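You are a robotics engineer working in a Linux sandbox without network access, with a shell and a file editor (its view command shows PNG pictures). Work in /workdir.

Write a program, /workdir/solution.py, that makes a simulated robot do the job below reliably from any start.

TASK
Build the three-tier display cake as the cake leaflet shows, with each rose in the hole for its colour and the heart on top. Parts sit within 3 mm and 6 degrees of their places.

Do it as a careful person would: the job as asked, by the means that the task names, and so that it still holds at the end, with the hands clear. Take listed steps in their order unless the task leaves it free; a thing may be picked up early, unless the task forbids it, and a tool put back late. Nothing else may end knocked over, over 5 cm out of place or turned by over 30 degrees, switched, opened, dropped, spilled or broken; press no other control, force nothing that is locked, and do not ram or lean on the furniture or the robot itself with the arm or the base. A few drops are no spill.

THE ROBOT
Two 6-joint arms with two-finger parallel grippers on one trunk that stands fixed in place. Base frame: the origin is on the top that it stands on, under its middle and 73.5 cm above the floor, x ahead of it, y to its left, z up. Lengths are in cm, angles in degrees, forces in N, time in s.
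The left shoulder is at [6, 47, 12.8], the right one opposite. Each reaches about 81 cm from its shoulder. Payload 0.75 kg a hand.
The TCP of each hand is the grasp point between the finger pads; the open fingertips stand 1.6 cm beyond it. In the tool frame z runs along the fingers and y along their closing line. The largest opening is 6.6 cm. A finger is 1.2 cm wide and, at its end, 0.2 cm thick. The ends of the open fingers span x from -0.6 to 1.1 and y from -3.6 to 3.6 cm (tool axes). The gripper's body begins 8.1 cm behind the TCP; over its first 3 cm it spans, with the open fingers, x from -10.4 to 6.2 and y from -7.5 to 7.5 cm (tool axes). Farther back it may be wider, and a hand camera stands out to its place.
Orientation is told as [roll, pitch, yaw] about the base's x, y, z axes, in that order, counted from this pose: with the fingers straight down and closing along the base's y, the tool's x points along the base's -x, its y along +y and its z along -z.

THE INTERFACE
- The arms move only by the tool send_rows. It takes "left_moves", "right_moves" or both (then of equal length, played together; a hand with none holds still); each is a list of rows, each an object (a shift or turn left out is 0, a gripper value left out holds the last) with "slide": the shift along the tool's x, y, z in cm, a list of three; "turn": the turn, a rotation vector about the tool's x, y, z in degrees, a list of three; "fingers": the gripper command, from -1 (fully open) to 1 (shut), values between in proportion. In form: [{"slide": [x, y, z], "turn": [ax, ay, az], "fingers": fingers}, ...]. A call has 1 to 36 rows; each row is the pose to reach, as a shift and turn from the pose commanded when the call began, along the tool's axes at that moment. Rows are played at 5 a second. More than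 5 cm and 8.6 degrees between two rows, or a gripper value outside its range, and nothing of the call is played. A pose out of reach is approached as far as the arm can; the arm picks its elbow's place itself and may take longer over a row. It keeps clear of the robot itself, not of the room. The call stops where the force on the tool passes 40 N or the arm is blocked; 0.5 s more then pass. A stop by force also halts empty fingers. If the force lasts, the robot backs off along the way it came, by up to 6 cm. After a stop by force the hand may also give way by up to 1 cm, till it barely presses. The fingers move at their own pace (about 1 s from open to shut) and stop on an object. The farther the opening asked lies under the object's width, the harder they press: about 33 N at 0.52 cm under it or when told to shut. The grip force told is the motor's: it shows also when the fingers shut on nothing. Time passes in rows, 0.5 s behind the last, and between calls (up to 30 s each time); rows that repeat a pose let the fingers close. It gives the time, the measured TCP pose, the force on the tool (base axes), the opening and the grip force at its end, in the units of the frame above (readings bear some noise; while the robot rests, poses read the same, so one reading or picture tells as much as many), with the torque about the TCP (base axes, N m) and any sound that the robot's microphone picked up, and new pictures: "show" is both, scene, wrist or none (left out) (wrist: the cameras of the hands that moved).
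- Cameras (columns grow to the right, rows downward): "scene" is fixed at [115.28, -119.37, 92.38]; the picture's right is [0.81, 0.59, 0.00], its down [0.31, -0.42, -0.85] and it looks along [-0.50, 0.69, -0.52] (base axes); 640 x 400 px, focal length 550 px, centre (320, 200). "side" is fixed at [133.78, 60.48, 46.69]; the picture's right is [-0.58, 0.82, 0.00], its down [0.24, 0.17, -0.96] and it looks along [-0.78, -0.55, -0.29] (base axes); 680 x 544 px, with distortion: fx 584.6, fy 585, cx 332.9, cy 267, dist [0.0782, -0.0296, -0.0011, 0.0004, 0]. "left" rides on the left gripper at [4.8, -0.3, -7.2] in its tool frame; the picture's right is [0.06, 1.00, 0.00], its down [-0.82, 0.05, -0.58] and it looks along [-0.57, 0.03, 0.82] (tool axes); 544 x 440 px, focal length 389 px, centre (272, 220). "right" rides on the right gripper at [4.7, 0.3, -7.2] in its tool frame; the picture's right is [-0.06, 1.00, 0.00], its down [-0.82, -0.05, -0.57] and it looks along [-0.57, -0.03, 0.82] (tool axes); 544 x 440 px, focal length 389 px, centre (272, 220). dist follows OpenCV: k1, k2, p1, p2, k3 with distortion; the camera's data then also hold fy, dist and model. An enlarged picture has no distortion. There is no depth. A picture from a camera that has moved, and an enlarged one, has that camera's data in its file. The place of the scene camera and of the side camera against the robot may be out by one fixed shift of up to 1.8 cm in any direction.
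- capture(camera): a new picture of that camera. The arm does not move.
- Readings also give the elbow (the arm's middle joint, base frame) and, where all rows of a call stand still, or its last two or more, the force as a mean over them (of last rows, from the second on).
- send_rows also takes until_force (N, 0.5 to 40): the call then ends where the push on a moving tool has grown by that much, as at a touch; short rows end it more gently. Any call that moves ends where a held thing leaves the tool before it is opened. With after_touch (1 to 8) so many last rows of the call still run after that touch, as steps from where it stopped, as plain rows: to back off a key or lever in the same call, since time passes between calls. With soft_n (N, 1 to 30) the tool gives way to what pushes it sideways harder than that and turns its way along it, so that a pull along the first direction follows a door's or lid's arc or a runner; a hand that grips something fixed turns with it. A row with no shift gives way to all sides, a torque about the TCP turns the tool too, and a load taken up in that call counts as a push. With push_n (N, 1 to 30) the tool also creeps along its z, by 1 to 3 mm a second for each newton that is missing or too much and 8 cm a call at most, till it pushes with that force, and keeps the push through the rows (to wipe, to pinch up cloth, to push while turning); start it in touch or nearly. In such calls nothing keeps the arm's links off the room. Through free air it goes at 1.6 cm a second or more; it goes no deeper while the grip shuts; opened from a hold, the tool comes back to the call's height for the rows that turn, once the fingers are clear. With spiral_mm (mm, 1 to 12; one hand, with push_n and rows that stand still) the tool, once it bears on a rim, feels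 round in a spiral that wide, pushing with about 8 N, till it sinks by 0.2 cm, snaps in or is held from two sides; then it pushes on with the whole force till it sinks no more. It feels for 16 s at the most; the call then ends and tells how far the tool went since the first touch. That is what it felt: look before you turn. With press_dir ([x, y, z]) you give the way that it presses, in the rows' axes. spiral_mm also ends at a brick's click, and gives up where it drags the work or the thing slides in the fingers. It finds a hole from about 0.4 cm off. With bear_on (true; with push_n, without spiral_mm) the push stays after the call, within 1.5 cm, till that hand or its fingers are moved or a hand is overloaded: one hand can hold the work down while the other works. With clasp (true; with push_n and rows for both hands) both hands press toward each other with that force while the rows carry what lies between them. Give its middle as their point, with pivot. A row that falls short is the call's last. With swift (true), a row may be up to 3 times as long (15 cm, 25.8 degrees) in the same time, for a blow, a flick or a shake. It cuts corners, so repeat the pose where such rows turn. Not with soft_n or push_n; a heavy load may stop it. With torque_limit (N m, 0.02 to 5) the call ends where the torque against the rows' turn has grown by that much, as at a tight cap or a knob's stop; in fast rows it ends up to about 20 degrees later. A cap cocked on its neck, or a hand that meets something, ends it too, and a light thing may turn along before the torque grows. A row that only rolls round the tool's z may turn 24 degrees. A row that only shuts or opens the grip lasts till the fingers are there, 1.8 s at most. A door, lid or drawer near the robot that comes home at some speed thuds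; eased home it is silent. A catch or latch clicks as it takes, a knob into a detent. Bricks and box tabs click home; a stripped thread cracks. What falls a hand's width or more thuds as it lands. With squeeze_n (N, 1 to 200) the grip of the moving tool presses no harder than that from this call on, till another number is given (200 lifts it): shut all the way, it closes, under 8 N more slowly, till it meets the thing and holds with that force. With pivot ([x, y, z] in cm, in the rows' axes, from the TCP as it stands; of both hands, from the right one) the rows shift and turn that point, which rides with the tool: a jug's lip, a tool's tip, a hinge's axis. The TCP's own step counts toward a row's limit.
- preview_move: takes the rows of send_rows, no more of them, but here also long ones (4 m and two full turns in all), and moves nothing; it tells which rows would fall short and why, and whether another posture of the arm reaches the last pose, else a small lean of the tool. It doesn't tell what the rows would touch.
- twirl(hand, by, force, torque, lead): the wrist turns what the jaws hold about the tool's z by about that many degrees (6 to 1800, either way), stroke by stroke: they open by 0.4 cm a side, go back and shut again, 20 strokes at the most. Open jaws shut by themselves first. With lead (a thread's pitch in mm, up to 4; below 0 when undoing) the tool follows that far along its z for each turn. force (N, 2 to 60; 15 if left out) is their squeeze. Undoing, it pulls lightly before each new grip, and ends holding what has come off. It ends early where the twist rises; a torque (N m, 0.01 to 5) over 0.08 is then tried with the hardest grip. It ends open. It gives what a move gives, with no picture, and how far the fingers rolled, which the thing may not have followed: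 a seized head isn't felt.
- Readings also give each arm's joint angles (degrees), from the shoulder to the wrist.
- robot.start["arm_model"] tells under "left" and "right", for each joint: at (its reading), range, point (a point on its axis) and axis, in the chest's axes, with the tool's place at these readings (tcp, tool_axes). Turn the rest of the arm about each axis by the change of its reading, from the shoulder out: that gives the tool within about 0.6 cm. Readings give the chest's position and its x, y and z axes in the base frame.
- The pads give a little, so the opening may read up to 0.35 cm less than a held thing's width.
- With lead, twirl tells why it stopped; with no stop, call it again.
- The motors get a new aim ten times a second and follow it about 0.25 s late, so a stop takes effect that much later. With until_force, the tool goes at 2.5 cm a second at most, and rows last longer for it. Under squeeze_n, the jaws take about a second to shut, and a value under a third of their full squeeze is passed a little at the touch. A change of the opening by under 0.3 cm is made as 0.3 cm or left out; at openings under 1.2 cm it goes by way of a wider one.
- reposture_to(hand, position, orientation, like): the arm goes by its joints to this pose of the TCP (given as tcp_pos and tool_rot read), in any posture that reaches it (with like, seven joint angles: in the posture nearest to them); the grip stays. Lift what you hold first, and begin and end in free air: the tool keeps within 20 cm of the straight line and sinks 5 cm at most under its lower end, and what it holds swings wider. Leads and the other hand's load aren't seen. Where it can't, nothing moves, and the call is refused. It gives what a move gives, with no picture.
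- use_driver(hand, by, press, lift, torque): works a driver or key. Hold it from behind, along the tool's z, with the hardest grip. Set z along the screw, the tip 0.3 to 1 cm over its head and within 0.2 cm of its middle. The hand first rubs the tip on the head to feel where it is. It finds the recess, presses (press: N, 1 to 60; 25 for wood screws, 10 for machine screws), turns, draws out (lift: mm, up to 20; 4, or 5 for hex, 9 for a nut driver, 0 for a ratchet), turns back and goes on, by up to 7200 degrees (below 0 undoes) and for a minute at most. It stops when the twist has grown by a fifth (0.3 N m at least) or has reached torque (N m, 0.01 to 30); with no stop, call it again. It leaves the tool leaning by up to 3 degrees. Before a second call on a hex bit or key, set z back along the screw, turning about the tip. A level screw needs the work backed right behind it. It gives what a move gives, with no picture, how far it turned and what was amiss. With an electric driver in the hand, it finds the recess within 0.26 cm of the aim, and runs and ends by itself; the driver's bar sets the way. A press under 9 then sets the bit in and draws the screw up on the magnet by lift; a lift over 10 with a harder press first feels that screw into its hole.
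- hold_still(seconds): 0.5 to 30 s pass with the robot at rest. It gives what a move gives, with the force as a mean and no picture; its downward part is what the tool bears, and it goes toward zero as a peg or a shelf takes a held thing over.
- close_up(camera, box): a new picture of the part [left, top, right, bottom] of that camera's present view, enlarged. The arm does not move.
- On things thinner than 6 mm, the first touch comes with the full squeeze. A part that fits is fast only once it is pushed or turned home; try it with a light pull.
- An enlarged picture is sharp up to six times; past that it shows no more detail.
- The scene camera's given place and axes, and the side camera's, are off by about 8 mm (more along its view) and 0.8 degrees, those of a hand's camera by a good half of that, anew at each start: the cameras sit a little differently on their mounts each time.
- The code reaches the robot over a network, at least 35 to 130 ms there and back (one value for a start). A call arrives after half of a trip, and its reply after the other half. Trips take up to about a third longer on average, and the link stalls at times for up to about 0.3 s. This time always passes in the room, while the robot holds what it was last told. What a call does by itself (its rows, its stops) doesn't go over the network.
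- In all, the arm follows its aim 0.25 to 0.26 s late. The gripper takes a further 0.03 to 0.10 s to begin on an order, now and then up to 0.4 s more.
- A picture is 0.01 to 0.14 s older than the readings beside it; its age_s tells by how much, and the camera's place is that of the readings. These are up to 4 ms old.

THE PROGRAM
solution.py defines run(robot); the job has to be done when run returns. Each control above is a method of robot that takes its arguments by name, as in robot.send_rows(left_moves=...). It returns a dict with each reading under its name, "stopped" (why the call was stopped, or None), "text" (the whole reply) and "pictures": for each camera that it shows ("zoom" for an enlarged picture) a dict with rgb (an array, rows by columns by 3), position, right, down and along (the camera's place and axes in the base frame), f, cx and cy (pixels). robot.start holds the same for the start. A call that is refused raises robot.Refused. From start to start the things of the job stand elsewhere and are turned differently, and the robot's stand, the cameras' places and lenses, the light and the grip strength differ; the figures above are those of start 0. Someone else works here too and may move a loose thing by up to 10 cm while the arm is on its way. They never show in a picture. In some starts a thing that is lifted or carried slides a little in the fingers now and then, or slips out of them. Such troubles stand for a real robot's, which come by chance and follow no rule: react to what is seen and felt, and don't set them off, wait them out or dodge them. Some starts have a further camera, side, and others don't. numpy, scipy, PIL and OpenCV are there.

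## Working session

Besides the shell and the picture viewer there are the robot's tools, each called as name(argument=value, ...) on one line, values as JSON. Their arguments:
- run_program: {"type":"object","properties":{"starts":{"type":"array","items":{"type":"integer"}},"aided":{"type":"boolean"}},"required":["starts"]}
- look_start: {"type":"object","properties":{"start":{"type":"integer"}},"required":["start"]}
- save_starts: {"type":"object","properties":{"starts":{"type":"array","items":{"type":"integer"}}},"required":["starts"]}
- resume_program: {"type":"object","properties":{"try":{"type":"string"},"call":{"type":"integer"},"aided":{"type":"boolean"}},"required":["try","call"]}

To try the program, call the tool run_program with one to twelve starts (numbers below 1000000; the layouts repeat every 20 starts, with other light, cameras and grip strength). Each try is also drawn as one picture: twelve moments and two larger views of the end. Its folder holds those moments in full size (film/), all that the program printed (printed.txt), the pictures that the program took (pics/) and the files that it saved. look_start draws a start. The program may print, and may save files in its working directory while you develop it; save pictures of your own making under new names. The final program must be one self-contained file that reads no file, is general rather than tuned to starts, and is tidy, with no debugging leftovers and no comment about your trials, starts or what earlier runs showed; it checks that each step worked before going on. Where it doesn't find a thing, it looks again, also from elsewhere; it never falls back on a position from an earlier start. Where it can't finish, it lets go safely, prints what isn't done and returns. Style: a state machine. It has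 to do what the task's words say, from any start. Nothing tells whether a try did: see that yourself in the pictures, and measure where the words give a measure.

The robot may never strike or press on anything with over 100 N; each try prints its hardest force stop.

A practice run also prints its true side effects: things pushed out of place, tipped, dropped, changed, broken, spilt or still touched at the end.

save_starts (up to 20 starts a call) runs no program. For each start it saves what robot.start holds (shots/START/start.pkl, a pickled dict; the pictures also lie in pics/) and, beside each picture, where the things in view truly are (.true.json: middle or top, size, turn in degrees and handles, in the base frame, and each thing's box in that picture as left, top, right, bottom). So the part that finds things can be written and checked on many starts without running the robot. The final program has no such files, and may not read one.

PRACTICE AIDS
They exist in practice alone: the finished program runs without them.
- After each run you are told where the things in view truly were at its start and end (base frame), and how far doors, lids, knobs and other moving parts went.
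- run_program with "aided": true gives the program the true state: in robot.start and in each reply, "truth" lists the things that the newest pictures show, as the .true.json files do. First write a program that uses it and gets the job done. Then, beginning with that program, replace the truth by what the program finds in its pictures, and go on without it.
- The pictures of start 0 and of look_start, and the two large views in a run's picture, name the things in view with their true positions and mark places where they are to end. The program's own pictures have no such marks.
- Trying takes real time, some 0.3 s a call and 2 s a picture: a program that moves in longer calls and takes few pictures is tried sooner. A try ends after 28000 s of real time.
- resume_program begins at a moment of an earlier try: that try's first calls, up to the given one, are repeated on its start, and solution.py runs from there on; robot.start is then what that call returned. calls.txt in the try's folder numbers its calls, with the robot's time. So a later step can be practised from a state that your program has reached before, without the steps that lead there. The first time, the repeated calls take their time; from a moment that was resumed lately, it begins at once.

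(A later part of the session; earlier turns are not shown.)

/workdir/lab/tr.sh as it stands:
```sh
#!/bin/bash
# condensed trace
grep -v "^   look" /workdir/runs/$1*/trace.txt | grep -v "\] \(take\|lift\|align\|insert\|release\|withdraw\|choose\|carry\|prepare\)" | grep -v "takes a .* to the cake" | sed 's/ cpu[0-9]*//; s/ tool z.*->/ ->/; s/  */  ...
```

run_program(starts=[120,121,124,126,127,130,139], aided=true)

```text
start 120: the program ran to its end; ended at 827 s after 608 calls; force stops 0; side effects: none; picture: runs/019_start120/film.png
truly, at the start (base frame, cm): bottom tier middle [47.0, -0.9, 4.1], turned 69.0 degrees; pillar middle [46.7, -30.8, 3.6], turned -113.0 degrees; pillar middle [57.9, -20.6, 3.0], turned -26.0 degrees; pillar middle [45.2, -41.9, 1.0], turned 5.0 degrees; pillar middle [46.4, -26.6, 3.3], turned -16.0 degrees; pillar middle [52.2, -23.6, 4.5], turned 88.0 degrees; red rose middle [62.5, -24.6, 3.0], turned -82.0 degrees; red rose middle [50.7, -36.1, 1.8], turned -91.0 degrees; middle tier middle [38.5, 22.5, 4.9], turned 90.0 degrees; red rose middle [56.1, 24.4, 3.0], turned -63.0 degrees; pink rose middle [51.8, -32.1, 2.3], turned -61.0 degrees; pink rose middle [30.2, -25.4, 1.8], turned 66.0 degrees; pillar middle [62.8, -16.6, 2.2], turned -129.0 degrees; pink rose middle [64.9, 11.4, 1.8], turned -11.0 degrees; yellow rose middle [46.3, -18.6, 3.0], turned -103.0 degrees; yellow rose middle [57.4, -27.9, 3.0], turned -76.0 degrees
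truly, at the end (base frame, cm): bottom tier middle [47.0, -0.9, 4.1], turned 69.0 degrees; pillar middle [49.3, 1.0, 17.6], turned -111.0 degrees; pillar middle [42.7, 0.8, 8.5], turned -74.0 degrees; pillar middle [45.2, -41.9, 1.0], turned 5.0 degrees; pillar middle [47.7, -5.5, 8.5], turned 12.0 degrees; pillar middle [50.6, 2.0, 8.5], turned 55.0 degrees; red rose middle [39.9, 1.8, 7.2], turned -124.0 degrees; red rose middle [48.2, -8.4, 7.2], turned -58.0 degrees; middle tier middle [47.1, -0.9, 14.7], turned -172.0 degrees; red rose middle [52.9, 3.9, 7.2], turned -104.0 degrees; pink rose middle [41.1, -5.7, 7.2], turned 71.0 degrees; pink rose middle [54.1, -3.7, 7.2], turned 65.0 degrees; pillar middle [44.3, 0.2, 17.6], turned -172.0 degrees; pink rose middle [45.8, 6.5, 7.2], turned -64.0 degrees; yellow rose middle [46.3, -18.6, 3.0], turned -103.0 degrees; yellow rose middle [57.4, -27.9, 3.0], turned -76.0 degrees
seated 12 visits {'survey': 4, 'approach': 13, 'recover': 0} calls 608 cpu 136 MB 457

start 121: the program ran to its end; ended at 845 s after 609 calls; force stops 0; side effects: none; picture: runs/019_start121/film.png
truly, at the start (base frame, cm): bottom tier middle [42.5, -2.5, 4.1], turned 90.0 degrees; pillar middle [52.9, -17.3, 4.5], turned 60.0 degrees; pillar middle [62.7, -16.3, 4.5], turned 25.0 degrees; pillar middle [28.5, -26.5, 1.4], turned 91.0 degrees; pillar middle [30.3, -31.1, 3.3], turned -85.0 degrees; pillar middle [41.2, -20.2, 4.5], turned 64.0 degrees; red rose middle [62.3, -50.4, 1.1], turned -16.0 degrees; red rose middle [55.9, -10.5, 3.0], turned -107.0 degrees; middle tier middle [38.5, 17.5, 4.9], turned 90.0 degrees; red rose middle [49.3, 11.6, 3.0], turned -99.0 degrees; pink rose middle [63.8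, -21.3, 3.0], turned 47.0 degrees; pink rose middle [63.6, -7.0, 3.0], turned 115.0 degrees; pillar middle [60.5, -36.3, 4.5], turned 42.0 degrees; pink rose middle [57.4, 28.8, 3.0], turned -10.0 degrees; yellow rose middle [56.6, 5.1, 3.0], turned 12.0 degrees; yellow rose middle [64.5, -11.5, 1.8], turned -172.0 degrees
truly, at the end (base frame, cm): bottom tier middle [42.6, -2.5, 4.1], turned 90.0 degrees; pillar middle [37.9, -2.5, 8.5], turned 89.0 degrees; pillar middle [44.8, 1.5, 8.5], turned 60.0 degrees; pillar middle [28.5, -26.5, 1.4], turned 91.0 degrees; pillar middle [44.0, -5.0, 17.6], turned -85.0 degrees; pillar middle [44.9, -6.5, 8.5], turned 74.0 degrees; red rose middle [46.4, -9.1, 7.2], turned -32.0 degrees; red rose middle [35.0, -2.5, 7.2], turned -118.0 degrees; middle tier middle [42.6, -2.5, 14.7], turned 91.0 degrees; red rose middle [46.3, 4.2, 7.2], turned -93.0 degrees; pink rose middle [50.1, -2.4, 7.2], turned -169.0 degrees; pink rose middle [38.8, -9.1, 7.2], turned 153.0 degrees; pillar middle [39.7, -2.5, 17.6], turned 94.0 degrees; pink rose middle [38.7, 4.1, 7.2], turned -144.0 degrees; yellow rose middle [56.6, 5.1, 3.0], turned 12.0 degrees; yellow rose middle [64.5, -11.5, 1.8], turned -172.0 degrees
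seated 12 visits {'survey': 4, 'approach': 14, 'recover': 0} calls 609 cpu 140 MB 452

start 124: the program ran to its end; ended at 1127 s after 841 calls; force stops 0; side effects: none; picture: runs/019_start124/film.png
truly, at the start (base frame, cm): bottom tier middle [42.5, -2.5, 4.1], turned 90.0 degrees; pillar middle [45.6, -24.7, 4.5], turned -108.0 degrees; pillar middle [49.8, -21.6, 4.5], turned 36.0 degrees; pillar middle [40.4, -25.0, 4.0], turned 139.0 degrees; pillar middle [32.6, -39.6, 4.5], turned 4.0 degrees; pillar middle [59.4, -8.9, 4.5], turned -15.0 degrees; red rose middle [30.1, -31.0, 1.8], turned -65.0 degrees; red rose middle [61.8, -16.5, 3.0], turned -39.0 degrees; middle tier middle [38.5, 17.5, 4.9], turned 90.0 degrees; red rose middle [61.3, 20.1, 3.0], turned -34.0 degrees; pink rose middle [47.5, -17.2, 3.0], turned 79.0 degrees; pink rose middle [61.6, -38.2, 3.0], turned -7.0 degrees; pillar middle [51.5, -31.5, 4.5], turned -139.0 degrees; pink rose middle [52.2, 12.2, 3.0], turned -171.0 degrees; yellow rose middle [33.4, -18.5, 3.0], turned 61.0 degrees; yellow rose middle [45.3, -32.0, 2.2], turned 60.0 degrees
truly, at the end (base frame, cm): bottom tier middle [42.5, -2.5, 4.1], turned 90.0 degrees; pillar middle [44.8, -6.5, 8.5], turned -91.0 degrees; pillar middle [37.9, -2.5, 8.5], turned 96.0 degrees; pillar middle [44.0, 0.0, 17.6], turned -159.0 degrees; pillar middle [44.1, -5.0, 17.6], turned 152.0 degrees; pillar middle [44.8, 1.5, 8.5], turned 1.0 degrees; red rose middle [46.3, -9.1, 7.2], turned -97.0 degrees; red rose middle [46.3, 4.1, 7.2], turned 44.0 degrees; middle tier middle [42.6, -2.5, 14.7], turned -30.0 degrees; red rose middle [34.9, -2.5, 7.2], turned -28.0 degrees; pink rose middle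 [38.7, -9.1, 7.2], turned 85.0 degrees; pink rose middle [50.1, -2.5, 7.2], turned 66.0 degrees; pillar middle [39.7, -2.6, 17.6], turned -50.0 degrees; pink rose middle [38.8, 4.1, 7.2], turned 177.0 degrees; yellow rose middle [40.4, -6.4, 16.3], turned 62.0 degrees; yellow rose middle [46.9, -2.5, 16.3], turned 157.0 degrees
seated 17 visits {'survey': 5, 'approach': 17, 'recover': 0} calls 841 cpu 182 MB 465

start 126: the program ran to its end; ended at 1027 s after 703 calls; force stops 0; side effects: none; picture: runs/019_start126/film.png
truly, at the start (base frame, cm): bottom tier middle [42.5, -2.5, 4.1], turned 90.0 degrees; pillar middle [40.3, -39.7, 4.5], turned -98.0 degrees; pillar middle [45.7, -38.4, 4.5], turned -129.0 degrees; pillar middle [36.0, -24.0, 4.7], turned -27.0 degrees; pillar middle [31.4, -39.4, 4.5], turned 166.0 degrees; pillar middle [32.3, -34.7, 4.5], turned -160.0 degrees; red rose middle [63.2, -14.3, 3.0], turned 55.0 degrees; red rose middle [45.5, -24.2, 2.3], turned -85.0 degrees; middle tier middle [38.5, 17.5, 4.9], turned 90.0 degrees; red rose middle [54.6, 13.6, 3.0], turned 134.0 degrees; pink rose middle [30.5, -28.9, 1.8], turned -98.0 degrees; pink rose middle [41.8, -30.0, 3.4], turned 133.0 degrees; pillar middle [58.3, 0.8, 4.5], turned 24.0 degrees; pink rose middle [61.1, 7.5, 3.0], turned -80.0 degrees; yellow rose middle [39.2, -18.5, 3.0], turned 37.0 degrees; yellow rose middle [42.1, -24.1, 3.4], turned -95.0 degrees
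truly, at the end (base frame, cm): bottom tier middle [42.5, -2.5, 4.1], turned 90.0 degrees; pillar middle [43.9, 0.0, 17.6], turned -146.0 degrees; pillar middle [44.8, 1.5, 8.5], turned -113.0 degrees; pillar middle [44.8, -6.5, 8.5], turned 20.0 degrees; pillar middle [43.9, -5.0, 17.6], turned -42.0 degrees; pillar middle [37.9, -2.5, 8.5], turned -25.0 degrees; red rose middle [46.3, 4.1, 7.2], turned 136.0 degrees; red rose middle [46.3, -9.1, 7.2], turned -109.0 degrees; middle tier middle [42.5, -2.5, 14.7], turned -150.0 degrees; red rose middle [34.9, -2.5, 7.2], turned 159.0 degrees; pink rose middle [50.2, -2.4, 7.2], turned -44.0 degrees; pink rose middle [38.8, -9.1, 7.2], turned 135.0 degrees; pillar middle [39.6, -2.5, 17.6], turned 3.0 degrees; pink rose middle [38.7, 4.1, 7.2], turned -118.0 degrees; yellow rose middle [40.3, -6.2, 16.3], turned 32.0 degrees; yellow rose middle [46.9, -2.5, 16.3], turned -21.0 degrees
seated 18 visits {'survey': 2, 'approach': 19, 'recover': 0} calls 703 cpu 151 MB 399

start 127: the program ran to its end; ended at 1146 s after 836 calls; force stops 0; side effects: none; picture: runs/019_start127/film.png
truly, at the start (base frame, cm): bottom tier middle [42.9, -2.2, 4.1], turned 90.0 degrees; pillar middle [59.1, -8.1, 4.5], turned -129.0 degrees; pillar middle [63.8, -36.0, 4.5], turned -123.0 degrees; pillar middle [53.2, -19.5, 4.5], turned 162.0 degrees; pillar middle [33.6, -21.0, 4.5], turned -74.0 degrees; pillar middle [47.7, -38.2, 4.5], turned 64.0 degrees; red rose middle [30.4, -37.9, 1.8], turned 159.0 degrees; red rose middle [62.0, -41.0, 1.8], turned -73.0 degrees; middle tier middle [38.9, 17.8, 4.9], turned 90.0 degrees; red rose middle [63.7, 31.3, 3.0], turned 30.0 degrees; pink rose middle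 [52.7, -37.3, 3.0], turned 58.0 degrees; pink rose middle [63.3, -1.1, 3.0], turned 162.0 degrees; pillar middle [58.2, -18.4, 4.5], turned 60.0 degrees; pink rose middle [56.2, -0.2, 3.0], turned 1.0 degrees; yellow rose middle [42.4, -29.6, 3.5], turned -168.0 degrees; yellow rose middle [63.8, -23.8, 3.0], turned -130.0 degrees
truly, at the end (base frame, cm): bottom tier middle [42.9, -2.2, 4.1], turned 90.0 degrees; pillar middle [44.3, 0.3, 17.6], turned -132.0 degrees; pillar middle [44.3, -4.7, 17.6], turned -68.0 degrees; pillar middle [45.2, -6.2, 8.5], turned 173.0 degrees; pillar middle [40.0, -2.2, 17.6], turned -73.0 degrees; pillar middle [45.2, 1.8, 8.5], turned 71.0 degrees; red rose middle [35.3, -2.2, 7.2], turned 111.0 degrees; red rose middle [46.7, 4.4, 7.2], turned -49.0 degrees; middle tier middle [42.9, -2.2, 14.7], turned -30.0 degrees; red rose middle [46.6, -8.7, 7.2], turned 21.0 degrees; pink rose middle [39.1, -8.8, 7.2], turned 100.0 degrees; pink rose middle [39.1, 4.4, 7.2], turned 130.0 degrees; pillar middle [38.3, -2.1, 8.5], turned 135.0 degrees; pink rose middle [50.4, -2.2, 7.2], turned -13.0 degrees; yellow rose middle [40.7, -6.0, 16.3], turned -152.0 degrees; yellow rose middle [47.2, -2.2, 16.3], turned -62.0 degrees
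seated 18 visits {'survey': 3, 'approach': 20, 'recover': 0} calls 836 cpu 202 MB 436

start 130: the program ran to its end; ended at 942 s after 679 calls; force stops 0; side effects: none; picture: runs/019_start130/film.png
truly, at the start (base frame, cm): bottom tier middle [53.4, 0.2, 4.1], turned -17.0 degrees; pillar middle [33.5, -21.7, 1.4], turned -89.0 degrees; pillar middle [30.2, -31.0, 1.0], turned -93.0 degrees; pillar middle [42.8, -41.7, 1.0], turned -179.0 degrees; pillar middle [50.8, -36.1, 3.3], turned 0.0 degrees; pillar middle [51.4, -17.4, 3.3], turned -16.0 degrees; red rose middle [66.7, -23.7, 3.0], turned -101.0 degrees; red rose middle [56.8, -32.5, 2.3], turned 77.0 degrees; middle tier middle [43.5, 22.5, 4.9], turned 90.0 degrees; red rose middle [44.0, 41.1, 1.8], turned 74.0 degrees; pink rose middle [50.2, -21.9, 2.3], turned -61.0 degrees; pink rose middle [66.6, -28.7, 3.0], turned 172.0 degrees; pillar middle [65.3, -17.2, 4.5], turned -138.0 degrees; pink rose middle [44.8, 36.2, 3.0], turned -70.0 degrees; yellow rose middle [69.8, -9.4, 1.8], turned 148.0 degrees; yellow rose middle [39.8, -11.8, 3.0], turned -98.0 degrees
truly, at the end (base frame, cm): bottom tier middle [53.4, 0.2, 4.1], turned -17.0 degrees; pillar middle [33.5, -21.7, 1.4], turned -89.0 degrees; pillar middle [50.6, -0.4, 17.6], turned 148.0 degrees; pillar middle [54.3, 3.0, 17.6], turned -24.0 degrees; pillar middle [56.6, -3.2, 8.5], turned 29.0 degrees; pillar middle [54.8, 4.6, 8.5], turned 17.0 degrees; red rose middle [58.6, -5.3, 7.2], turned -47.0 degrees; red rose middle [46.0, -1.6, 7.2], turned -59.0 degrees; middle tier middle [53.5, 0.2, 14.7], turned -17.0 degrees; red rose middle [55.6, 7.4, 7.2], turned 85.0 degrees; pink rose middle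 [51.2, -7.1, 7.2], turned 11.0 degrees; pink rose middle [48.2, 5.7, 7.2], turned -135.0 degrees; pillar middle [49.0, -0.9, 8.5], turned -112.0 degrees; pink rose middle [60.8, 1.9, 7.2], turned -99.0 degrees; yellow rose middle [69.8, -9.4, 1.8], turned 148.0 degrees; yellow rose middle [41.7, 10.4, 2.4], turned 116.0 degrees
seated 12 visits {'survey': 4, 'approach': 16, 'recover': 1} calls 679 cpu 135 MB 465

start 139: the program ran to its end; ended at 1277 s after 884 calls; force stops 0; side effects: none; picture: runs/019_start139/film.png
truly, at the start (base frame, cm): bottom tier middle [42.5, -2.5, 4.1], turned 90.0 degrees; pillar middle [35.9, -19.3, 4.5], turned -149.0 degrees; pillar middle [50.3, -28.4, 4.5], turned -64.0 degrees; pillar middle [58.5, -17.5, 4.5], turned -57.0 degrees; pillar middle [49.2, -19.9, 4.5], turned -102.0 degrees; pillar middle [43.6, -16.8, 4.5], turned -52.0 degrees; red rose middle [47.1, -43.0, 1.8], turned 0.0 degrees; red rose middle [32.7, -37.7, 3.0], turned 42.0 degrees; middle tier middle [38.5, 17.5, 4.9], turned 90.0 degrees; red rose middle [60.2, 11.1, 3.0], turned 108.0 degrees; pink rose middle [62.1, -13.4, 3.0], turned 97.0 degrees; pink rose middle [45.9, -24.4, 3.0], turned -173.0 degrees; pillar middle [59.8, -23.8, 4.5], turned -49.0 degrees; pink rose middle [53.3, 15.6, 3.0], turned -118.0 degrees; yellow rose middle [59.7, -37.8, 3.0], turned -44.0 degrees; yellow rose middle [53.7, -39.6, 3.0], turned 1.0 degrees
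truly, at the end (base frame, cm): bottom tier middle [42.5, -2.5, 4.1], turned 90.0 degrees; pillar middle [44.9, 1.5, 8.5], turned -153.0 degrees; pillar middle [44.1, 0.0, 17.6], turned 11.0 degrees; pillar middle [44.1, -5.1, 17.6], turned -34.0 degrees; pillar middle [39.7, -2.6, 17.6], turned -88.0 degrees; pillar middle [44.9, -6.5, 8.5], turned -48.0 degrees; red rose middle [46.3, -9.1, 7.2], turned 136.0 degrees; red rose middle [46.3, 4.1, 7.2], turned -49.0 degrees; middle tier middle [42.6, -2.5, 14.7], turned -150.0 degrees; red rose middle [34.9, -2.5, 7.2], turned 109.0 degrees; pink rose middle [50.1, -2.5, 7.2], turned -127.0 degrees; pink rose middle [38.8, -9.1, 7.2], turned -140.0 degrees; pillar middle [38.0, -2.5, 8.5], turned -48.0 degrees; pink rose middle [38.7, 4.1, 7.2], turned -155.0 degrees; yellow rose middle [47.0, -2.5, 16.3], turned 83.0 degrees; yellow rose middle [40.4, -6.3, 16.3], turned 62.0 degrees
seated 17 visits {'survey': 6, 'approach': 20, 'recover': 1} calls 884 cpu 200 MB 465
```

```bash
cd /workdir; cat /tmp/l2a.log /tmp/l2b.log | tail -n 10; for s in 120 121 124 126 127 130 139; do echo "== $s"; lab/tr.sh 019_start$s 200 | grep -v "approach.* OK$" | grep -v '^$'; done
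```

```text
/workdir/runs/018_start101 147 pictures; held: {'pillar': (48, 0.87, 0)}
/workdir/runs/018_start103 227 pictures; held: {'pillar': (59, 0.84, 0), 'pink': (4, 0.51, 0)}
/workdir/runs/018_start111 206 pictures; held: {'pillar': (53, 0.82, 0), 'pink': (4, 0.51, 0)}
/workdir/runs/018_start105 92 pictures; held: {'pillar': (12, 0.81, 0)}
575.1890931129456
/workdir/runs/018_start108 127 pictures; held: {'pillar': (34, 0.79, 0)}
/workdir/runs/018_start113 166 pictures; held: {'pillar': (41, 0.8, 0)}
/workdir/runs/018_start114 204 pictures; held: {'pillar': (54, 0.81, 0), 'yellow': (4, 0.47, 0)}
/workdir/runs/018_start115 212 pictures; held: {'pillar': (57, 0.74, 0)}
593.8859100341797
== 120
[17 t22] survey
Not found: pillar, heart
The left arm takes a red rose to a better spot.
[44 t72] approach red [60.97 24.98 3.08] axis [ 0.03 0.01 -1. ] -> [54.29 16.67 2.54] safety 0.73 w 2.6
The red rose is not where it was.
[74 t119] survey
Not found: pillar, heart
[114 t176] approach pillar [ 62.75 -19.98 2.97] axis [-0.82 -0.39 0.42] -> [47.6 1.34 5.22] safety 1.29 w 1.8
 MISSED 166 [-0.22 0.05 -0.78 -0.47 0.74 0.2 ] q [38.41 49.63 39.16 34.63 88.12 98.01] err [ 0.15 0.5 0.54 0.1 -0.11 -0.15] extra [-0. -0.38 -0.49 0.09 0.17 0.02] OK
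[546 t732] survey
Not found: pillar, heart
[577 t778] survey
Not found: pillar, heart
[607 t823] finish
Not in place: 1 x top tier, 1 x pillar, 3 x yellow rose, 1 x heart
== 121
[17 t22] survey
Not found: pillar, pillar, pillar, pillar, red rose
[116 t167] survey
 REFIT heart d 3.54 62 fit 0.00 -> 0.53 0.2 [130]
Not found: pillar, pillar
[324 t456] approach pink [59.76 29.73 3.01] axis [0.04 0.02 1. ] -> [40.97 4.91 5.31] safety 1.90 w 2.6
 REFIT pink d 5.31 88 fit 0.00 -> 0.44 0.3 [327, 328]
[329 t468] approach pink [65.85 -6.2 3.01] axis [0. 0.01 1. ] -> [41.06 -8.25 5.33] safety 1.90 w 2.6
 MISSED 343 [ 0.06 0.02 -0.8 -0.21 0.45 -0.17] q [35.59 45.44 60.47 -8.02 23.97 10.77] err [ 0.01 0.84 -0.26 -0.21 -0.07 0.38] extra [ 0.01 -0.24 -0.04 -0.06 0.23 -0.05]
 MISSED 344 [-0.01 -0.12 -0.87 -0.62 0.67 -0.17] q [35.56 45.44 60.39 -8.08 24.57 10.68] err [-0.02 0.71 -0.08 -0.36 0.3 0.31] extra [ 0.01 0.12 -0.03 -0.24 0.37 0.11] OK
The left arm takes a pink rose to a better spot.
[372 t524] approach pink [55.68 33.11 2.33] axis [-0.75 0.66 0.05] -> [54.65 9.7 2.54] safety 1.08 w 3.7
[401 t563] approach pink [54.35 11.45 2.38] axis [-0.46 0.89 0.08] -> [40.96 4.87 5.31] safety 1.45 w 2.6
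 MISSED 402 [ 0.23 0.17 -0.76 0.15 0.29 0.03] q [ -25.73 30.88 82.34 -35.52 50.1 -130.52] err [ 0.3 0.97 -0.17 -0.27 -0.28 0.59] extra [ 0.07 0.34 -0.05 -0.09 -0.14 0.24] OK
[514 t707] survey
Not found: pillar
[578 t799] survey
Not found: pillar
[608 t841] finish
Not in place: 1 x top tier, 1 x pillar, 3 x yellow rose, 1 x heart
== 124
[17 t23] survey
Not found: red rose, heart
[172 t233] approach red [ 64.3 -16.8 3.06] axis [0. 0. 1.] -> [48.83 3.83 5.35] safety 1.90 w 2.6
The red rose doesn't go in. OK
[221 t291] approach pink [ 64.13 -38.49 3. ] axis [-0.04 0.05 1. ] -> [52.59 -2.74 5.35] safety 1.77 w 2.6
 REFIT pink d 0.29 6 fit 0.66 -> 0.73 0.4 [250, 251] OK
[370 t483] survey
 REFIT top d 0.43 22 fit 0.17 -> 0.31 0.2 [386]
Not found: red rose, heart
[400 t528] survey
Not found: heart
[599 t792] approach yellow [ 47.75 -32.21 2.2 ] axis [ 0.85 -0.11 0.51] -> [49.38 -2.6 14.45] safety 1.18 w 2.6
The yellow rose doesn't go in. OK
[780 t1031] survey
Not found: heart
[810 t1077] survey
Not found: heart
[840 t1124] finish
Not in place: 1 x heart
== 126
[17 t23] survey
Not found: nothing
[79 t130] approach pillar [ 38.6 -22.74 4.67] axis [ 0.01 -0.01 1. ] -> [47.43 -5.3 5.23] safety 2.00 w 1.8
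 REFIT pillar d 4.76 86 fit 0.39 -> 0.34 0.4 [82, 83] OK
[415 t601] approach pillar [ 43.71 -41.46 2.68] axis [ 0.25 -0.83 0.5 ] -> [46.57 1.19 14.28] safety 2.00 w 1.8
The pillar is not where it was.
[421 t617] survey
Not found: nothing
[695 t1011] verify
[702 t1022] finish
The cake is built.
== 127
[17 t22] survey
Not found: red rose
[250 t349] approach pink [67.47 -0.02 2.96] axis [ 0.02 -0.01 1. ] -> [43.31 5.36 5.33] safety 1.52 w 2.6
 MISSED 260 [-0.1 -0.11 -0.87 0.29 0.77 -0.21] q [-34.58 59.09 37.62 -34.67 34.76 39.94] err [-0.05 0.99 -0.64 -0.06 0.48 -0.15] extra [-0.07 -0.29 0.35 -0.15 -0.08 0.2 ] OK
[314 t437] survey
 REFIT yellow d 4.29 142 fit 0.00 -> 0.59 0.2 [317]
Not found: nothing
[694 t945] approach heart [62.03 31.28 1.83] axis [ 0.98 0.14 -0.12] -> [47.05 -1.27 25.06] safety 1.00 w 4.5
The heart doesn't go in.
The heart doesn't go in.
The heart doesn't go in.
The heart doesn't go in.
[772 t1043] lower
The heart is not where it was.
The heart does not sit in its place.
[777 t1050] survey
Not found: nothing
[789 t1076] approach heart [55.39 32.47 2.42] axis [-0.3 -0.95 0.13] -> [47.02 -1.3 25.05] safety 2.00 w 4.5
 REFIT heart d 1.53 15 fit 0.06 -> 0.65 0.4 [792, 793]
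[828 t1131] verify
[835 t1141] finish
The cake is built.
== 130
[17 t22] survey
Not found: pillar, pillar, pillar, red rose, red rose, yellow rose
The right arm takes a yellow rose to a better spot.
[44 t73] approach yellow [ 39.84 -12.65 3.1 ] axis [-0.03 0.03 -1. ] -> [39.91 8.76 2.54] safety 0.85 w 2.6
[173 t240] approach pink [44.85 35.4 2.97] axis [-0. -0.02 1. ] -> [60.88 1.11 5.38] safety 1.17 w 2.6
 MISSED 194 [-0.04 0. -0.94 0.35 0.35 -0.11] q [-41.33 52.18 40.17 10.57 48.1 -19.24] err [-0.01 0.45 0.72 0.08 -0.68 -0.08] extra [-0.04 0.05 0.03 -0.04 -0.19 0.01] OK
[233 t320] approach pink [ 66.6 -29.5 3.04] axis [-0.01 0.03 1. ] -> [48.22 4.92 5.35] safety 1.90 w 2.6
In state approach: the left arm finds no free way
[233 t320] recover
[311 t423] approach pink [ 50.09 -22.87 2.39] axis [0.89 0.45 0.01] -> [51.27 -7.87 5.35] safety 1.19 w 2.6
 MISSED 315 [-0.1 -0. -0.82 -0.08 0.72 0.24] q [ 30.13 58.88 30.83 -1.04 108.76 22.55] err [-0.02 0.69 0.35 0.2 -0.38 -0.27] extra [-0.01 0.17 -0.46 -0.03 -0.05 -0.03] OK
[361 t484] survey
Not found: pillar, pillar, yellow rose
[389 t528] approach red [44.09 40.08 1.77] axis [-0.06 0.24 0.97] -> [55.61 6.64 5.35] safety 1.90 w 2.6
The right arm takes a red rose to a better spot.
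[423 t580] approach red [ 68.42 -19.89 3.12] axis [ 0. 0.04 -1. ] -> [ 39.67 -11.31 2.54] safety 0.77 w 2.6
 REFIT red d 0.24 125 fit 0.29 -> 0.52 0.4 [451, 452]
[534 t726] approach pillar [ 42.85 -42.56 0.98] axis [-0. -1. -0.01] -> [54.3 2.04 14.35] safety 1.17 w 1.8
 MISSED 558 [-0.07 0.05 0.83 0.36 -0.51 0.4 ] q [ 38.58 46.92 32.65 31.1 58.69 -43.43] err [-0. 0.11 -1.57 -0.02 0.91 0.11] extra [-0.01 -0.17 -0.52 0.03 -0.01 -0.18] OK
[584 t796] survey
Not found: pillar, pillar, yellow rose
[614 t843] survey
Not found: pillar, yellow rose
[677 t934] finish
Not in place: 1 x top tier, 1 x pillar, 3 x yellow rose, 1 x heart
== 139
[17 t23] survey
Not found: red rose
The right arm takes a red rose to a better spot.
[46 t82] approach red [ 48.86 -41.68 1.88] axis [ 0.01 0. -1. ] -> [ 28.82 -36.08 1.34] safety 0.83 w 2.6
The left arm takes a heart to a better spot.
[77 t137] approach heart [62.48 5.78 1.91] axis [-0.84 -0.54 -0.1 ] -> [51.72 32.35 1.24] safety 0.33 w 3.8
 REFIT heart d 0.13 3 fit 0.31 -> 0.50 0.4 [100, 101]
[115 t192] approach pillar [ 37.63 -17.97 4.49] axis [-0. -0. 1.] -> [46.56 2.81 5.22] safety 2.00 w 1.8
 MISSED 149 [ 0.28 0.27 0.71 0.75 -0.54 -0.08] q [ 46.09 29.6 84.34 44.08 24.83 -60.77] err [-0.03 -0.05 -0.88 0.13 0.02 0.01] extra [ 0.09 0.02 -0.41 -0.05 0.07 -0.04]
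 MISSED 150 [ 0.22 0.09 0.8 0.95 -0.35 -0.45] q [ 46.01 29.6 84.06 43.25 25.64 -60.36] err [-0.09 -0.48 -0.27 0.53 -0.24 -0.01] extra [ 0.08 -0.22 -0.4 0.22 -0.05 -0.05]
The pillar doesn't go in.
 MISSED 162 [ 0.14 0.09 0.79 0.77 -0.49 -0.11] q [ 45.55 30.43 81.96 41.96 29.17 -60.83] err [-0.07 -0.51 -0.25 0.41 -0.07 -0.25] extra [-0. -0.17 -0.08 0.21 0.22 -0.08]
 MISSED 163 [ 0.35 0.27 0.79 1.04 -0.74 -0.47] q [ 45.56 30.26 83.2 45.27 26.65 -61.78] err [ 0.01 -0.17 -0.66 0.52 -0.56 -0.16] extra [-0. -0.17 -0.41 0.46 -0.07 -0.15]
The pillar doesn't go in. OK
[292 t420] approach red [ 27.16 -35.16 1.12] axis [-0.87 0.49 0.08] -> [48.02 -7.71 5.34] safety 1.31 w 2.6
In state carry: the right arm finds no free way
[305 t443] recover OK
[430 t609] survey
The heart is not where it was.
Not found: heart
[459 t648] survey
Not found: nothing
[776 t1101] approach heart [51.91 32.46 4.47] axis [ 0. -0.01 1. ] -> [44.29 -1.22 25.02] safety 2.00 w 0.6
 MISSED 798 [-0.25 0.08 0.79 -0.26 -0.18 -0.46] q [-41.18 31.44 40.76 -42.23 71.65 49.44] err [-0. 0.07 -1.56 -0.04 1.15 -0.5 ] extra [-0.02 -0.02 -0.47 -0.07 0.27 -0.03]
The heart is not where it was.
The heart does not sit in its place.
[811 t1153] survey
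Not found: heart
[823 t1181] survey
Not found: heart
[853 t1227] survey
Not found: heart
[883 t1273] finish
Not in place: 1 x heart
```

View /workdir/runs/019_start126/film.png

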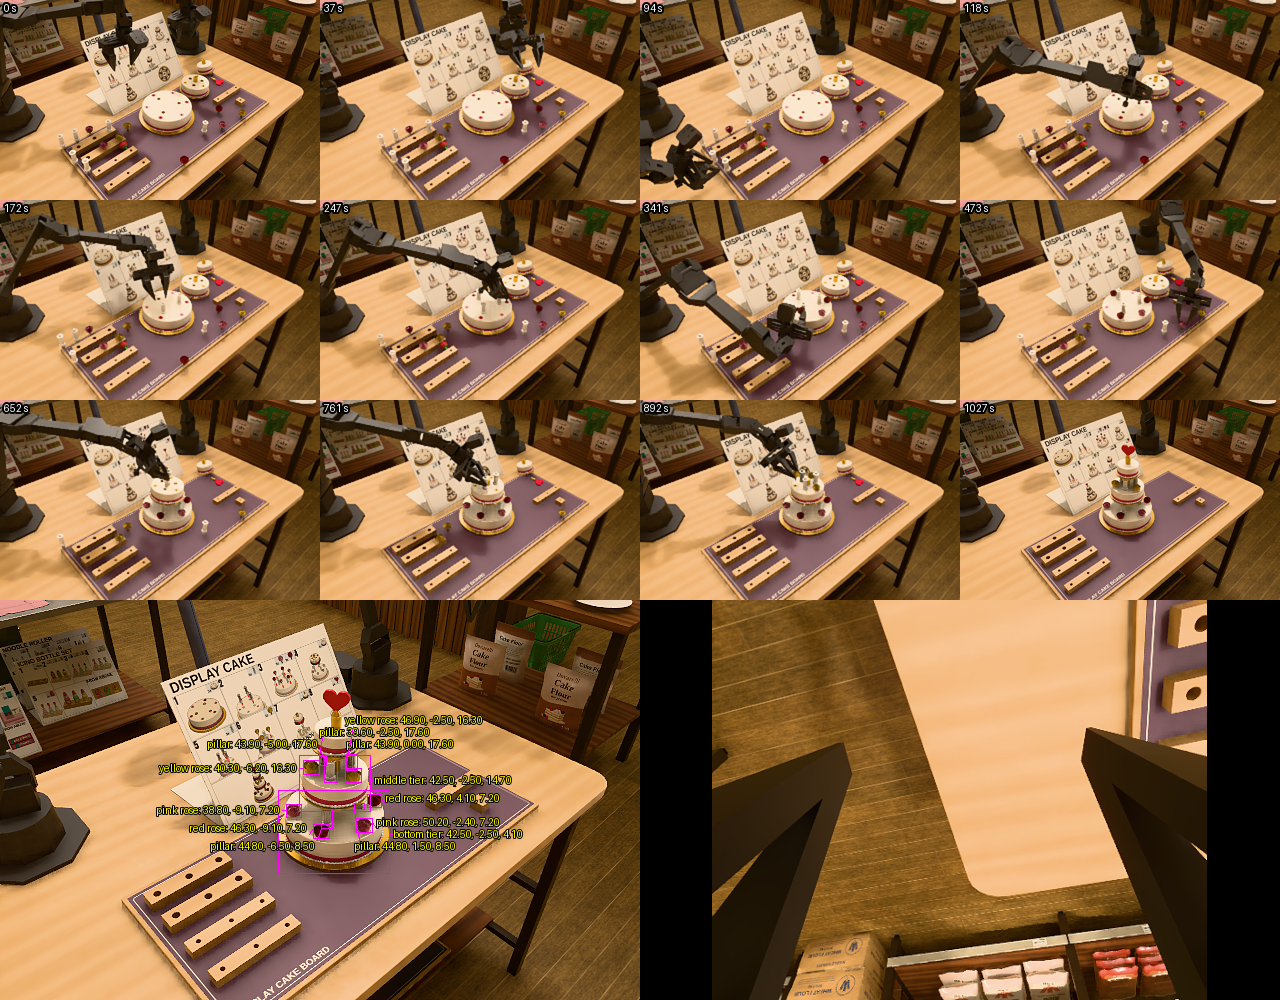

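```bash
cd /workdir && cat lab/see.py; cat lab/train.py; grep -n "look" runs/019_start124/trace.txt | head -16
```

```text
# usage: see.py run n1 n2 ... [k=zoom] [cols=] [net=1] [raw=1]
from lib import *
def files(run):
    L=pickle.load(open(run+'/log.pkl','rb')); fs=[f for f in sorted(glob.glob(run+'/pics/*.png'),key=lambda f:int(os.path.basename(f).split('_')[0])) if not os.path.basename(f).startswith('000')]
    ns=[(d['n'],c) for d in L if d['n']>0 for c in d['pictures']]
    fs=fs[len(fs)-len(ns):] if len(fs)>len(ns) else fs
    assert all(f.endswith(c+'.png') for f,(n,c) in zip(fs,ns)),(len(fs),len(ns))
    return {n:f for f,(n,c) in zip(fs,ns)}
def view_of(k,f):
    v=load(f); v.at=k['at']; v.riders=k['riders']; v.obstacles=[S.Cloud(c) for c in k['clouds']]+[S.Body(*x) for x in k['fingers']]
    B=[S.Body(x[0],x[1]) for x in k['bodies']]
    for b,x in zip(B,k['bodies']): b.key,b.state=x[2],x[3]
    return v,B
PAL=np.array([[60,60,60],[120,80,160],[150,150,90],[0,0,0],[255,255,255],[255,150,200],[200,200,100],[0,120,0],[0,255,0],[0,90,90],[150,0,0],[160,80,110],[140,140,0],[0,200,255],[0,100,255],[0,255,200],[255,0,0],[255,120,180],[255,255,0],[0,160,60],[255,0,255],[255,140,0],[40,40,140],[190,170,140]],np.uint8)
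def netpic(v): return cv2.resize((v.chances@PAL).astype(np.uint8),None,fx=2,fy=2)
def rundir(r): return r if '/' in r else sorted(glob.glob('/workdir/runs/%s*'%r))[-1]
if __name__=='__main__':
    run=rundir(sys.argv[1]); o=dict(a.split('=') for a in sys.argv[2:] if '=' in a); F=files(run); K={k['n']:k for k in pickle.load(open(run+'/looks.pkl','rb'))}; ims=[]
    for n in [int(a) for a in sys.argv[2:] if '=' not in a]:
        if n in K: v,B=view_of(K[n],F[n])
        else: v,B=load(F[n]),[]
        k=float(o.get('k',1)); crop=eval(o['crop']) if 'crop' in o else None
        if 'raw' in o: v.riders=[]; v.obstacles=[]; B=[]
        ims.append(overlay(v,B,k,crop,str(n),spacing=float(o.get('sp',4))))
        if 'net' in o:
            im=cv2.resize(netpic(v),None,fx=k,fy=k)
            if crop: im=im[int(crop[1]*k):int(crop[3]*k),int(crop[0]*k):int(crop[2]*k)]
            ims.append(im)
    wr('a.png',grid(ims,int(o.get('cols',2))))
"""usage: train.py out steps lr init|- set[:weight] ..."""
import os; os.environ['OPENBLAS_NUM_THREADS']='1'
import sys,glob,pickle,time,numpy as np,cv2
from numpy.lib.stride_tricks import as_strided
cv2.setNumThreads(1)
NL=24; C=[20,32,48,48,48]; f4=np.float32
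def layout():
    L={'in':(3,12,C[0])}
    for i in range(1,5): L[f'down{i}']=(3,C[i-1],C[i]); L[f'mix{i}']=(3,C[i],C[i])
    for i in range(3,-1,-1): L[f'up{i}']=(1,C[i+1],C[i]); L[f'join{i}']=(3,C[i],C[i])
    L['out']=(1,C[0],NL); return L
LAY=layout()
def init(rng):
    W={}
    for n,(k,a,b) in LAY.items():
        w=rng.normal(0,np.sqrt(2/(k*k*a))*(.4 if n[:3] in('mix','joi','out') else .7 if n[:2]=='up' else 1),(k*k*a+1,b)).astype(f4); w[-1]=0; W[n]=w
    return W
def cols(x,s):
    n,h,w,c=x.shape; p=np.zeros((n,h+2,w+2,c),f4); p[:,1:-1,1:-1]=x; st=p.strides
    return as_strided(p,(n,h//s,w//s,3,3*c),(st[0],st[1]*s,st[2]*s,st[1],st[3])).reshape(-1,9*c)
class Net:
    def __init__(s,W): s.W=W
    def conv(s,n,x,st=1):
        w=s.W[n]; X=cols(x,st) if LAY[n][0]==3 else x.reshape(-1,x.shape[-1]); s.c[n]=(X,x.shape)
        y=X@w[:-1]; y+=w[-1]; return y.reshape(x.shape[0],x.shape[1]//st,x.shape[2]//st,-1)
    def back(s,n,d,st=1,need=True):
        X,sh=s.c[n]; w=s.W[n]; D=d.reshape(-1,d.shape[-1]); g=s.G[n]; g[:-1]+=X.T@D; g[-1]+=np.ones(len(D),f4)@D
        if not need: return
        if LAY[n][0]==1: return (D@w[:-1].T).reshape(sh)
        c=sh[-1]
        if st==1: return (cols(d,1)@w[:-1].reshape(3,3,c,-1)[::-1,::-1].transpose(0,1,3,2).reshape(-1,c)).reshape(sh)
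        dc=(D@w[:-1].T).reshape(*d.shape[:3],3,3,c); p=np.zeros((sh[0],sh[1]+2,sh[2]+2,c),f4)
        for i in range(3):
            for j in range(3): p[:,i:i+sh[1]:2,j:j+sh[2]:2]+=dc[:,:,:,i,j]
        return p[:,1:-1,1:-1]
    def fwd(s,im):
        s.c={}; n,h,w,_=im.shape; x=im.reshape(n,h//2,2,w//2,2,3).transpose(0,1,3,2,4,5).reshape(n,h//2,w//2,12); a=s.a={}
        x=a['e0']=np.maximum(s.conv('in',x),0)
        for i in range(1,5):
            x=a[f'd{i}']=np.maximum(s.conv(f'down{i}',x,2),0); x=a[f'e{i}']=np.maximum(x+s.conv(f'mix{i}',x),0)
        for i in range(3,-1,-1):
            u=s.conv(f'up{i}',x); u=np.stack([cv2.resize(v,None,fx=2,fy=2) for v in u])
            x=a[f'u{i}']=np.maximum(u+a[f'e{i}'],0); x=a[f'j{i}']=np.maximum(x+s.conv(f'join{i}',x),0)
        return s.conv('out',x)
    def bwd(s,d):
        a=s.a; d=s.back('out',d); skip={}; k=np.array([.25,.75,.75,.25],f4)
        for i in range(4):
            d=d*(a[f'j{i}']>0); d+=s.back(f'join{i}',d); d*=a[f'u{i}']>0; skip[i]=d
            p=np.pad(d,((0,0),(1,1),(1,1),(0,0)),'edge'); p=.25*(p[:,0:-2:2]+p[:,3::2])+.75*(p[:,1:-1:2]+p[:,2::2]); p=.25*(p[:,:,0:-2:2]+p[:,:,3::2])+.75*(p[:,:,1:-1:2]+p[:,:,2::2])
            d=s.back(f'up{i}',p)
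        for i in range(4,0,-1):
            d=d*(a[f'e{i}']>0); d+=s.back(f'mix{i}',d); d*=a[f'd{i}']>0; d=s.back(f'down{i}',d,2)+skip[i-1]
        s.back('in',d*(a['e0']>0),need=False)
def prep(rgb): return (rgb.astype(f4)-128)/64
# OTHER MAT RACK BORE ICING TRIM PLATE FOOT KNOB SOCKET RRING PRING YRING PILLAR SPIGOT CAP RED PINK YELLOW STEM HEART PIN FINGER LEAFLET
PICK=np.array([7,1.5,2,1,2,1,1.5,1.2,2,1.5,1,1,1,5,2.5,2,2.5,2.5,2.5,3,2,1.5,1,1.5])
CW=np.array([1,1,1,2,1,1,1.3,2,2,2.5,2.5,2.5,2.5,2,2.5,2.5,2,2,2,3,2,2.5,1,1],f4)
class Data:
    def __init__(s,sets):
        s.items=[]; s.by=[[] for _ in range(NL)]; s.w=[[] for _ in range(NL)]
        for t in sets:
            name,_,wt=t.partition(':')
            for f in sorted(glob.glob(f'/workdir/data/{name}_*.idx')):
                mm=np.memmap(f[:-4]+'.bin',np.uint8,'r')
                for off,h,w,spots,tag in pickle.load(open(f,'rb')):
                    for c,(p,count) in spots.items(): s.by[c].append(len(s.items)); s.w[c].append(float(wt or 1)*min(count,3000)**.5)
                    s.items.append(((mm[off:off+h],mm[off+h:off+h+w]),spots))
        s.w=[np.cumsum(w) for w in s.w]; p=PICK*[len(b)>0 for b in s.by]; s.p=p/p.sum(); print(len(s.items),'pictures',flush=True)
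    def crop(s,rng,N=160):
        c=rng.choice(NL,p=s.p); im,spots=s.items[s.by[c][np.searchsorted(s.w[c],rng.random()*s.w[c][-1])]]
        p=np.frombuffer(spots[c][0],np.int16).reshape(-1,2); x,y=p[rng.integers(len(p))]+rng.normal(0,22,2); z=np.exp(rng.normal(.03,.22))
        M=cv2.getRotationMatrix2D((float(x),float(y)),rng.uniform(0,360) if rng.random()<.5 else rng.normal(0,12),z); M[:,2]+=(N-1)/2-np.array([x,y])
        if rng.random()<.5: M[0]*=-1; M[0,2]+=N-1
        a=cv2.warpAffine(cv2.imdecode(np.asarray(im[0]),1),M,(N,N),flags=cv2.INTER_LINEAR,borderMode=cv2.BORDER_REPLICATE)[...,::-1].astype(f4)/255
        l=cv2.warpAffine(cv2.imdecode(np.asarray(im[1]),0),M,(N,N),flags=cv2.INTER_NEAREST,borderMode=cv2.BORDER_CONSTANT,borderValue=255)
        g=a.mean(2,keepdims=True); a=g+(a-g)*f4(np.exp(rng.normal(0,.13)))
        a=a*(np.exp(rng.normal(0,.17)+rng.normal(0,.03,3)+rng.normal(0,.045)*np.array([1,0,-1]))).astype(f4)
        if rng.random()<.3: a=a*np.exp(cv2.resize(rng.normal(0,.2,(4,4)).astype(f4),(N,N),interpolation=cv2.INTER_CUBIC))[...,None]
        a=cv2.pow(np.clip(a,0,1),float(np.exp(rng.normal(0,.12)))); u=rng.random()
        if u<.3: a=cv2.GaussianBlur(a,(0,0),rng.uniform(.4,1.4))
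        elif u<.55: a=a+(a-cv2.GaussianBlur(a,(0,0),1.))*f4(rng.uniform(.3,1.3))
        if rng.random()<.5: o=rng.integers(len(NOISE)-a.size); a=a+NOISE[o:o+a.size].reshape(a.shape)*f4(rng.uniform(0,.025))
        return prep(np.clip(a,0,1)*255),l
NOISE=np.random.default_rng(0).normal(0,1,1000000).astype(f4)
def ortho(G):
    t=G.shape[0]>G.shape[1]; X=(G.T if t else G)/(np.linalg.norm(G)+1e-12)
    for _ in range(5): A=X@X.T; X=3.4445*X+(-4.775*A+2.0315*A@A)@X
    return X.T if t else X
if __name__=='__main__':
    out,steps,lr,ini=sys.argv[1],int(sys.argv[2]),float(sys.argv[3]),sys.argv[4]; rng=np.random.default_rng(int(time.time()))
    D=Data(sys.argv[5:]); W=init(rng) if ini=='-' else pickle.load(open(f'/workdir/net/{ini}.pkl','rb')); net=Net(W); B=12; N=160; H=N//2
    m={k:0*w for k,w in W.items()}; v={k:0*w for k,w in W.items()}; t0=time.time(); acc=[]; base=np.arange(2*H*H)*NL
    for it in range(1,steps+1):
        net.G={k:np.zeros_like(w) for k,w in W.items()}; loss=0
        for _ in range(B//2):
            cr=[D.crop(rng) for _ in range(2)]; z=net.fwd(np.stack([c[0] for c in cr])); l=np.stack([c[1] for c in cr]).reshape(2,H,2,H,2).transpose(2,4,0,1,3).reshape(4,-1)
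            ok=(l<NL).all(0); l=np.minimum(l,NL-1); z=z.reshape(-1,NL); np.clip(z,-40,40,out=z); np.exp(z,out=z); tot=z@np.ones(NL,f4)
            mixed=cv2.dilate((l!=l[0]).any(0).reshape(-1,H).astype(np.uint8),np.ones((5,5))).ravel()
            cw=cv2.blur(cv2.dilate(CW[l].max(0).reshape(-1,H),np.ones((7,7))),(3,3)).ravel(); w=ok*cw*(1+f4(.5)*mixed)/f4(B*H*H)
            flat=z.ravel(); loss-=sum((w*np.log(flat[base+k]/tot+1e-9)).sum() for k in l)/4
            z*=(w/tot)[:,None]
            for k in l: flat[base+k]-=w/4
            net.bwd(z.reshape(2,H,H,NL))
        rate=lr*min(1,it/40)*min(1,max(.01,(1-it/steps)/.7)); norm=np.sqrt(sum((g*g).sum() for g in net.G.values())); acc.append((loss,norm)); clip=min(1,2*np.median([a[1] for a in acc[-50:]])/norm)
        for k,w in W.items():
            g=net.G[k]*f4(clip); m[k]=.92*m[k]+.08*g; v[k]=.99*v[k]+.01*g*g; step=m[k]/(np.sqrt(v[k]/(1-.99**it))+1e-9)*(.5 if k in('in','out') else .3)
            if k!='out': step[:-1]=ortho(.92*m[k][:-1]+.08*g[:-1])+.03*w[:-1]
            w-=f4(rate)*step.astype(f4)
        if it%250==0 or it in(20,steps):
            print(it,'loss %.4f'%np.mean([a[0] for a in acc[-250:]]),'t',round(time.time()-t0),flush=True); pickle.dump(W,open(f'/workdir/net/{out}.tmp','wb')); os.replace(f'/workdir/net/{out}.tmp',f'/workdir/net/{out}.pkl')
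3:   look [18]
4:   look [19]
5:   look [20]
6:   look [22] l fit 0.65 hand 2.37/2.5
7:   look [24] l fit 0.68 hand 0.11/0.2
8:   look [26] l fit 0.76 hand 0.13/0.1
9:   look [28] l fit 0.55 hand 0.06/0.2
10:   look [30] l fit 0.55 hand 0.10/0.3
11:   look [32] l fit 0.64 hand 0.04/0.3
12:   look [35] r fit 0.67 hand 1.95/5.1
13:   look [37] r fit 0.63 hand 0.44/0.3
14:   look [39] r fit 0.74 hand 0.05/0.1
15:   look [41] r fit 0.60 hand 0.08/0.2
16:   look [43] r fit 0.70 hand 0.08/0.3
17:   look [45] r fit 0.60 hand 0.05/0.1
22:   look [48, 49] r fit 0.69 hand 0.15/0.3 | part a 0.85 d[ 0.01 -0.03 -0.01] 1
```

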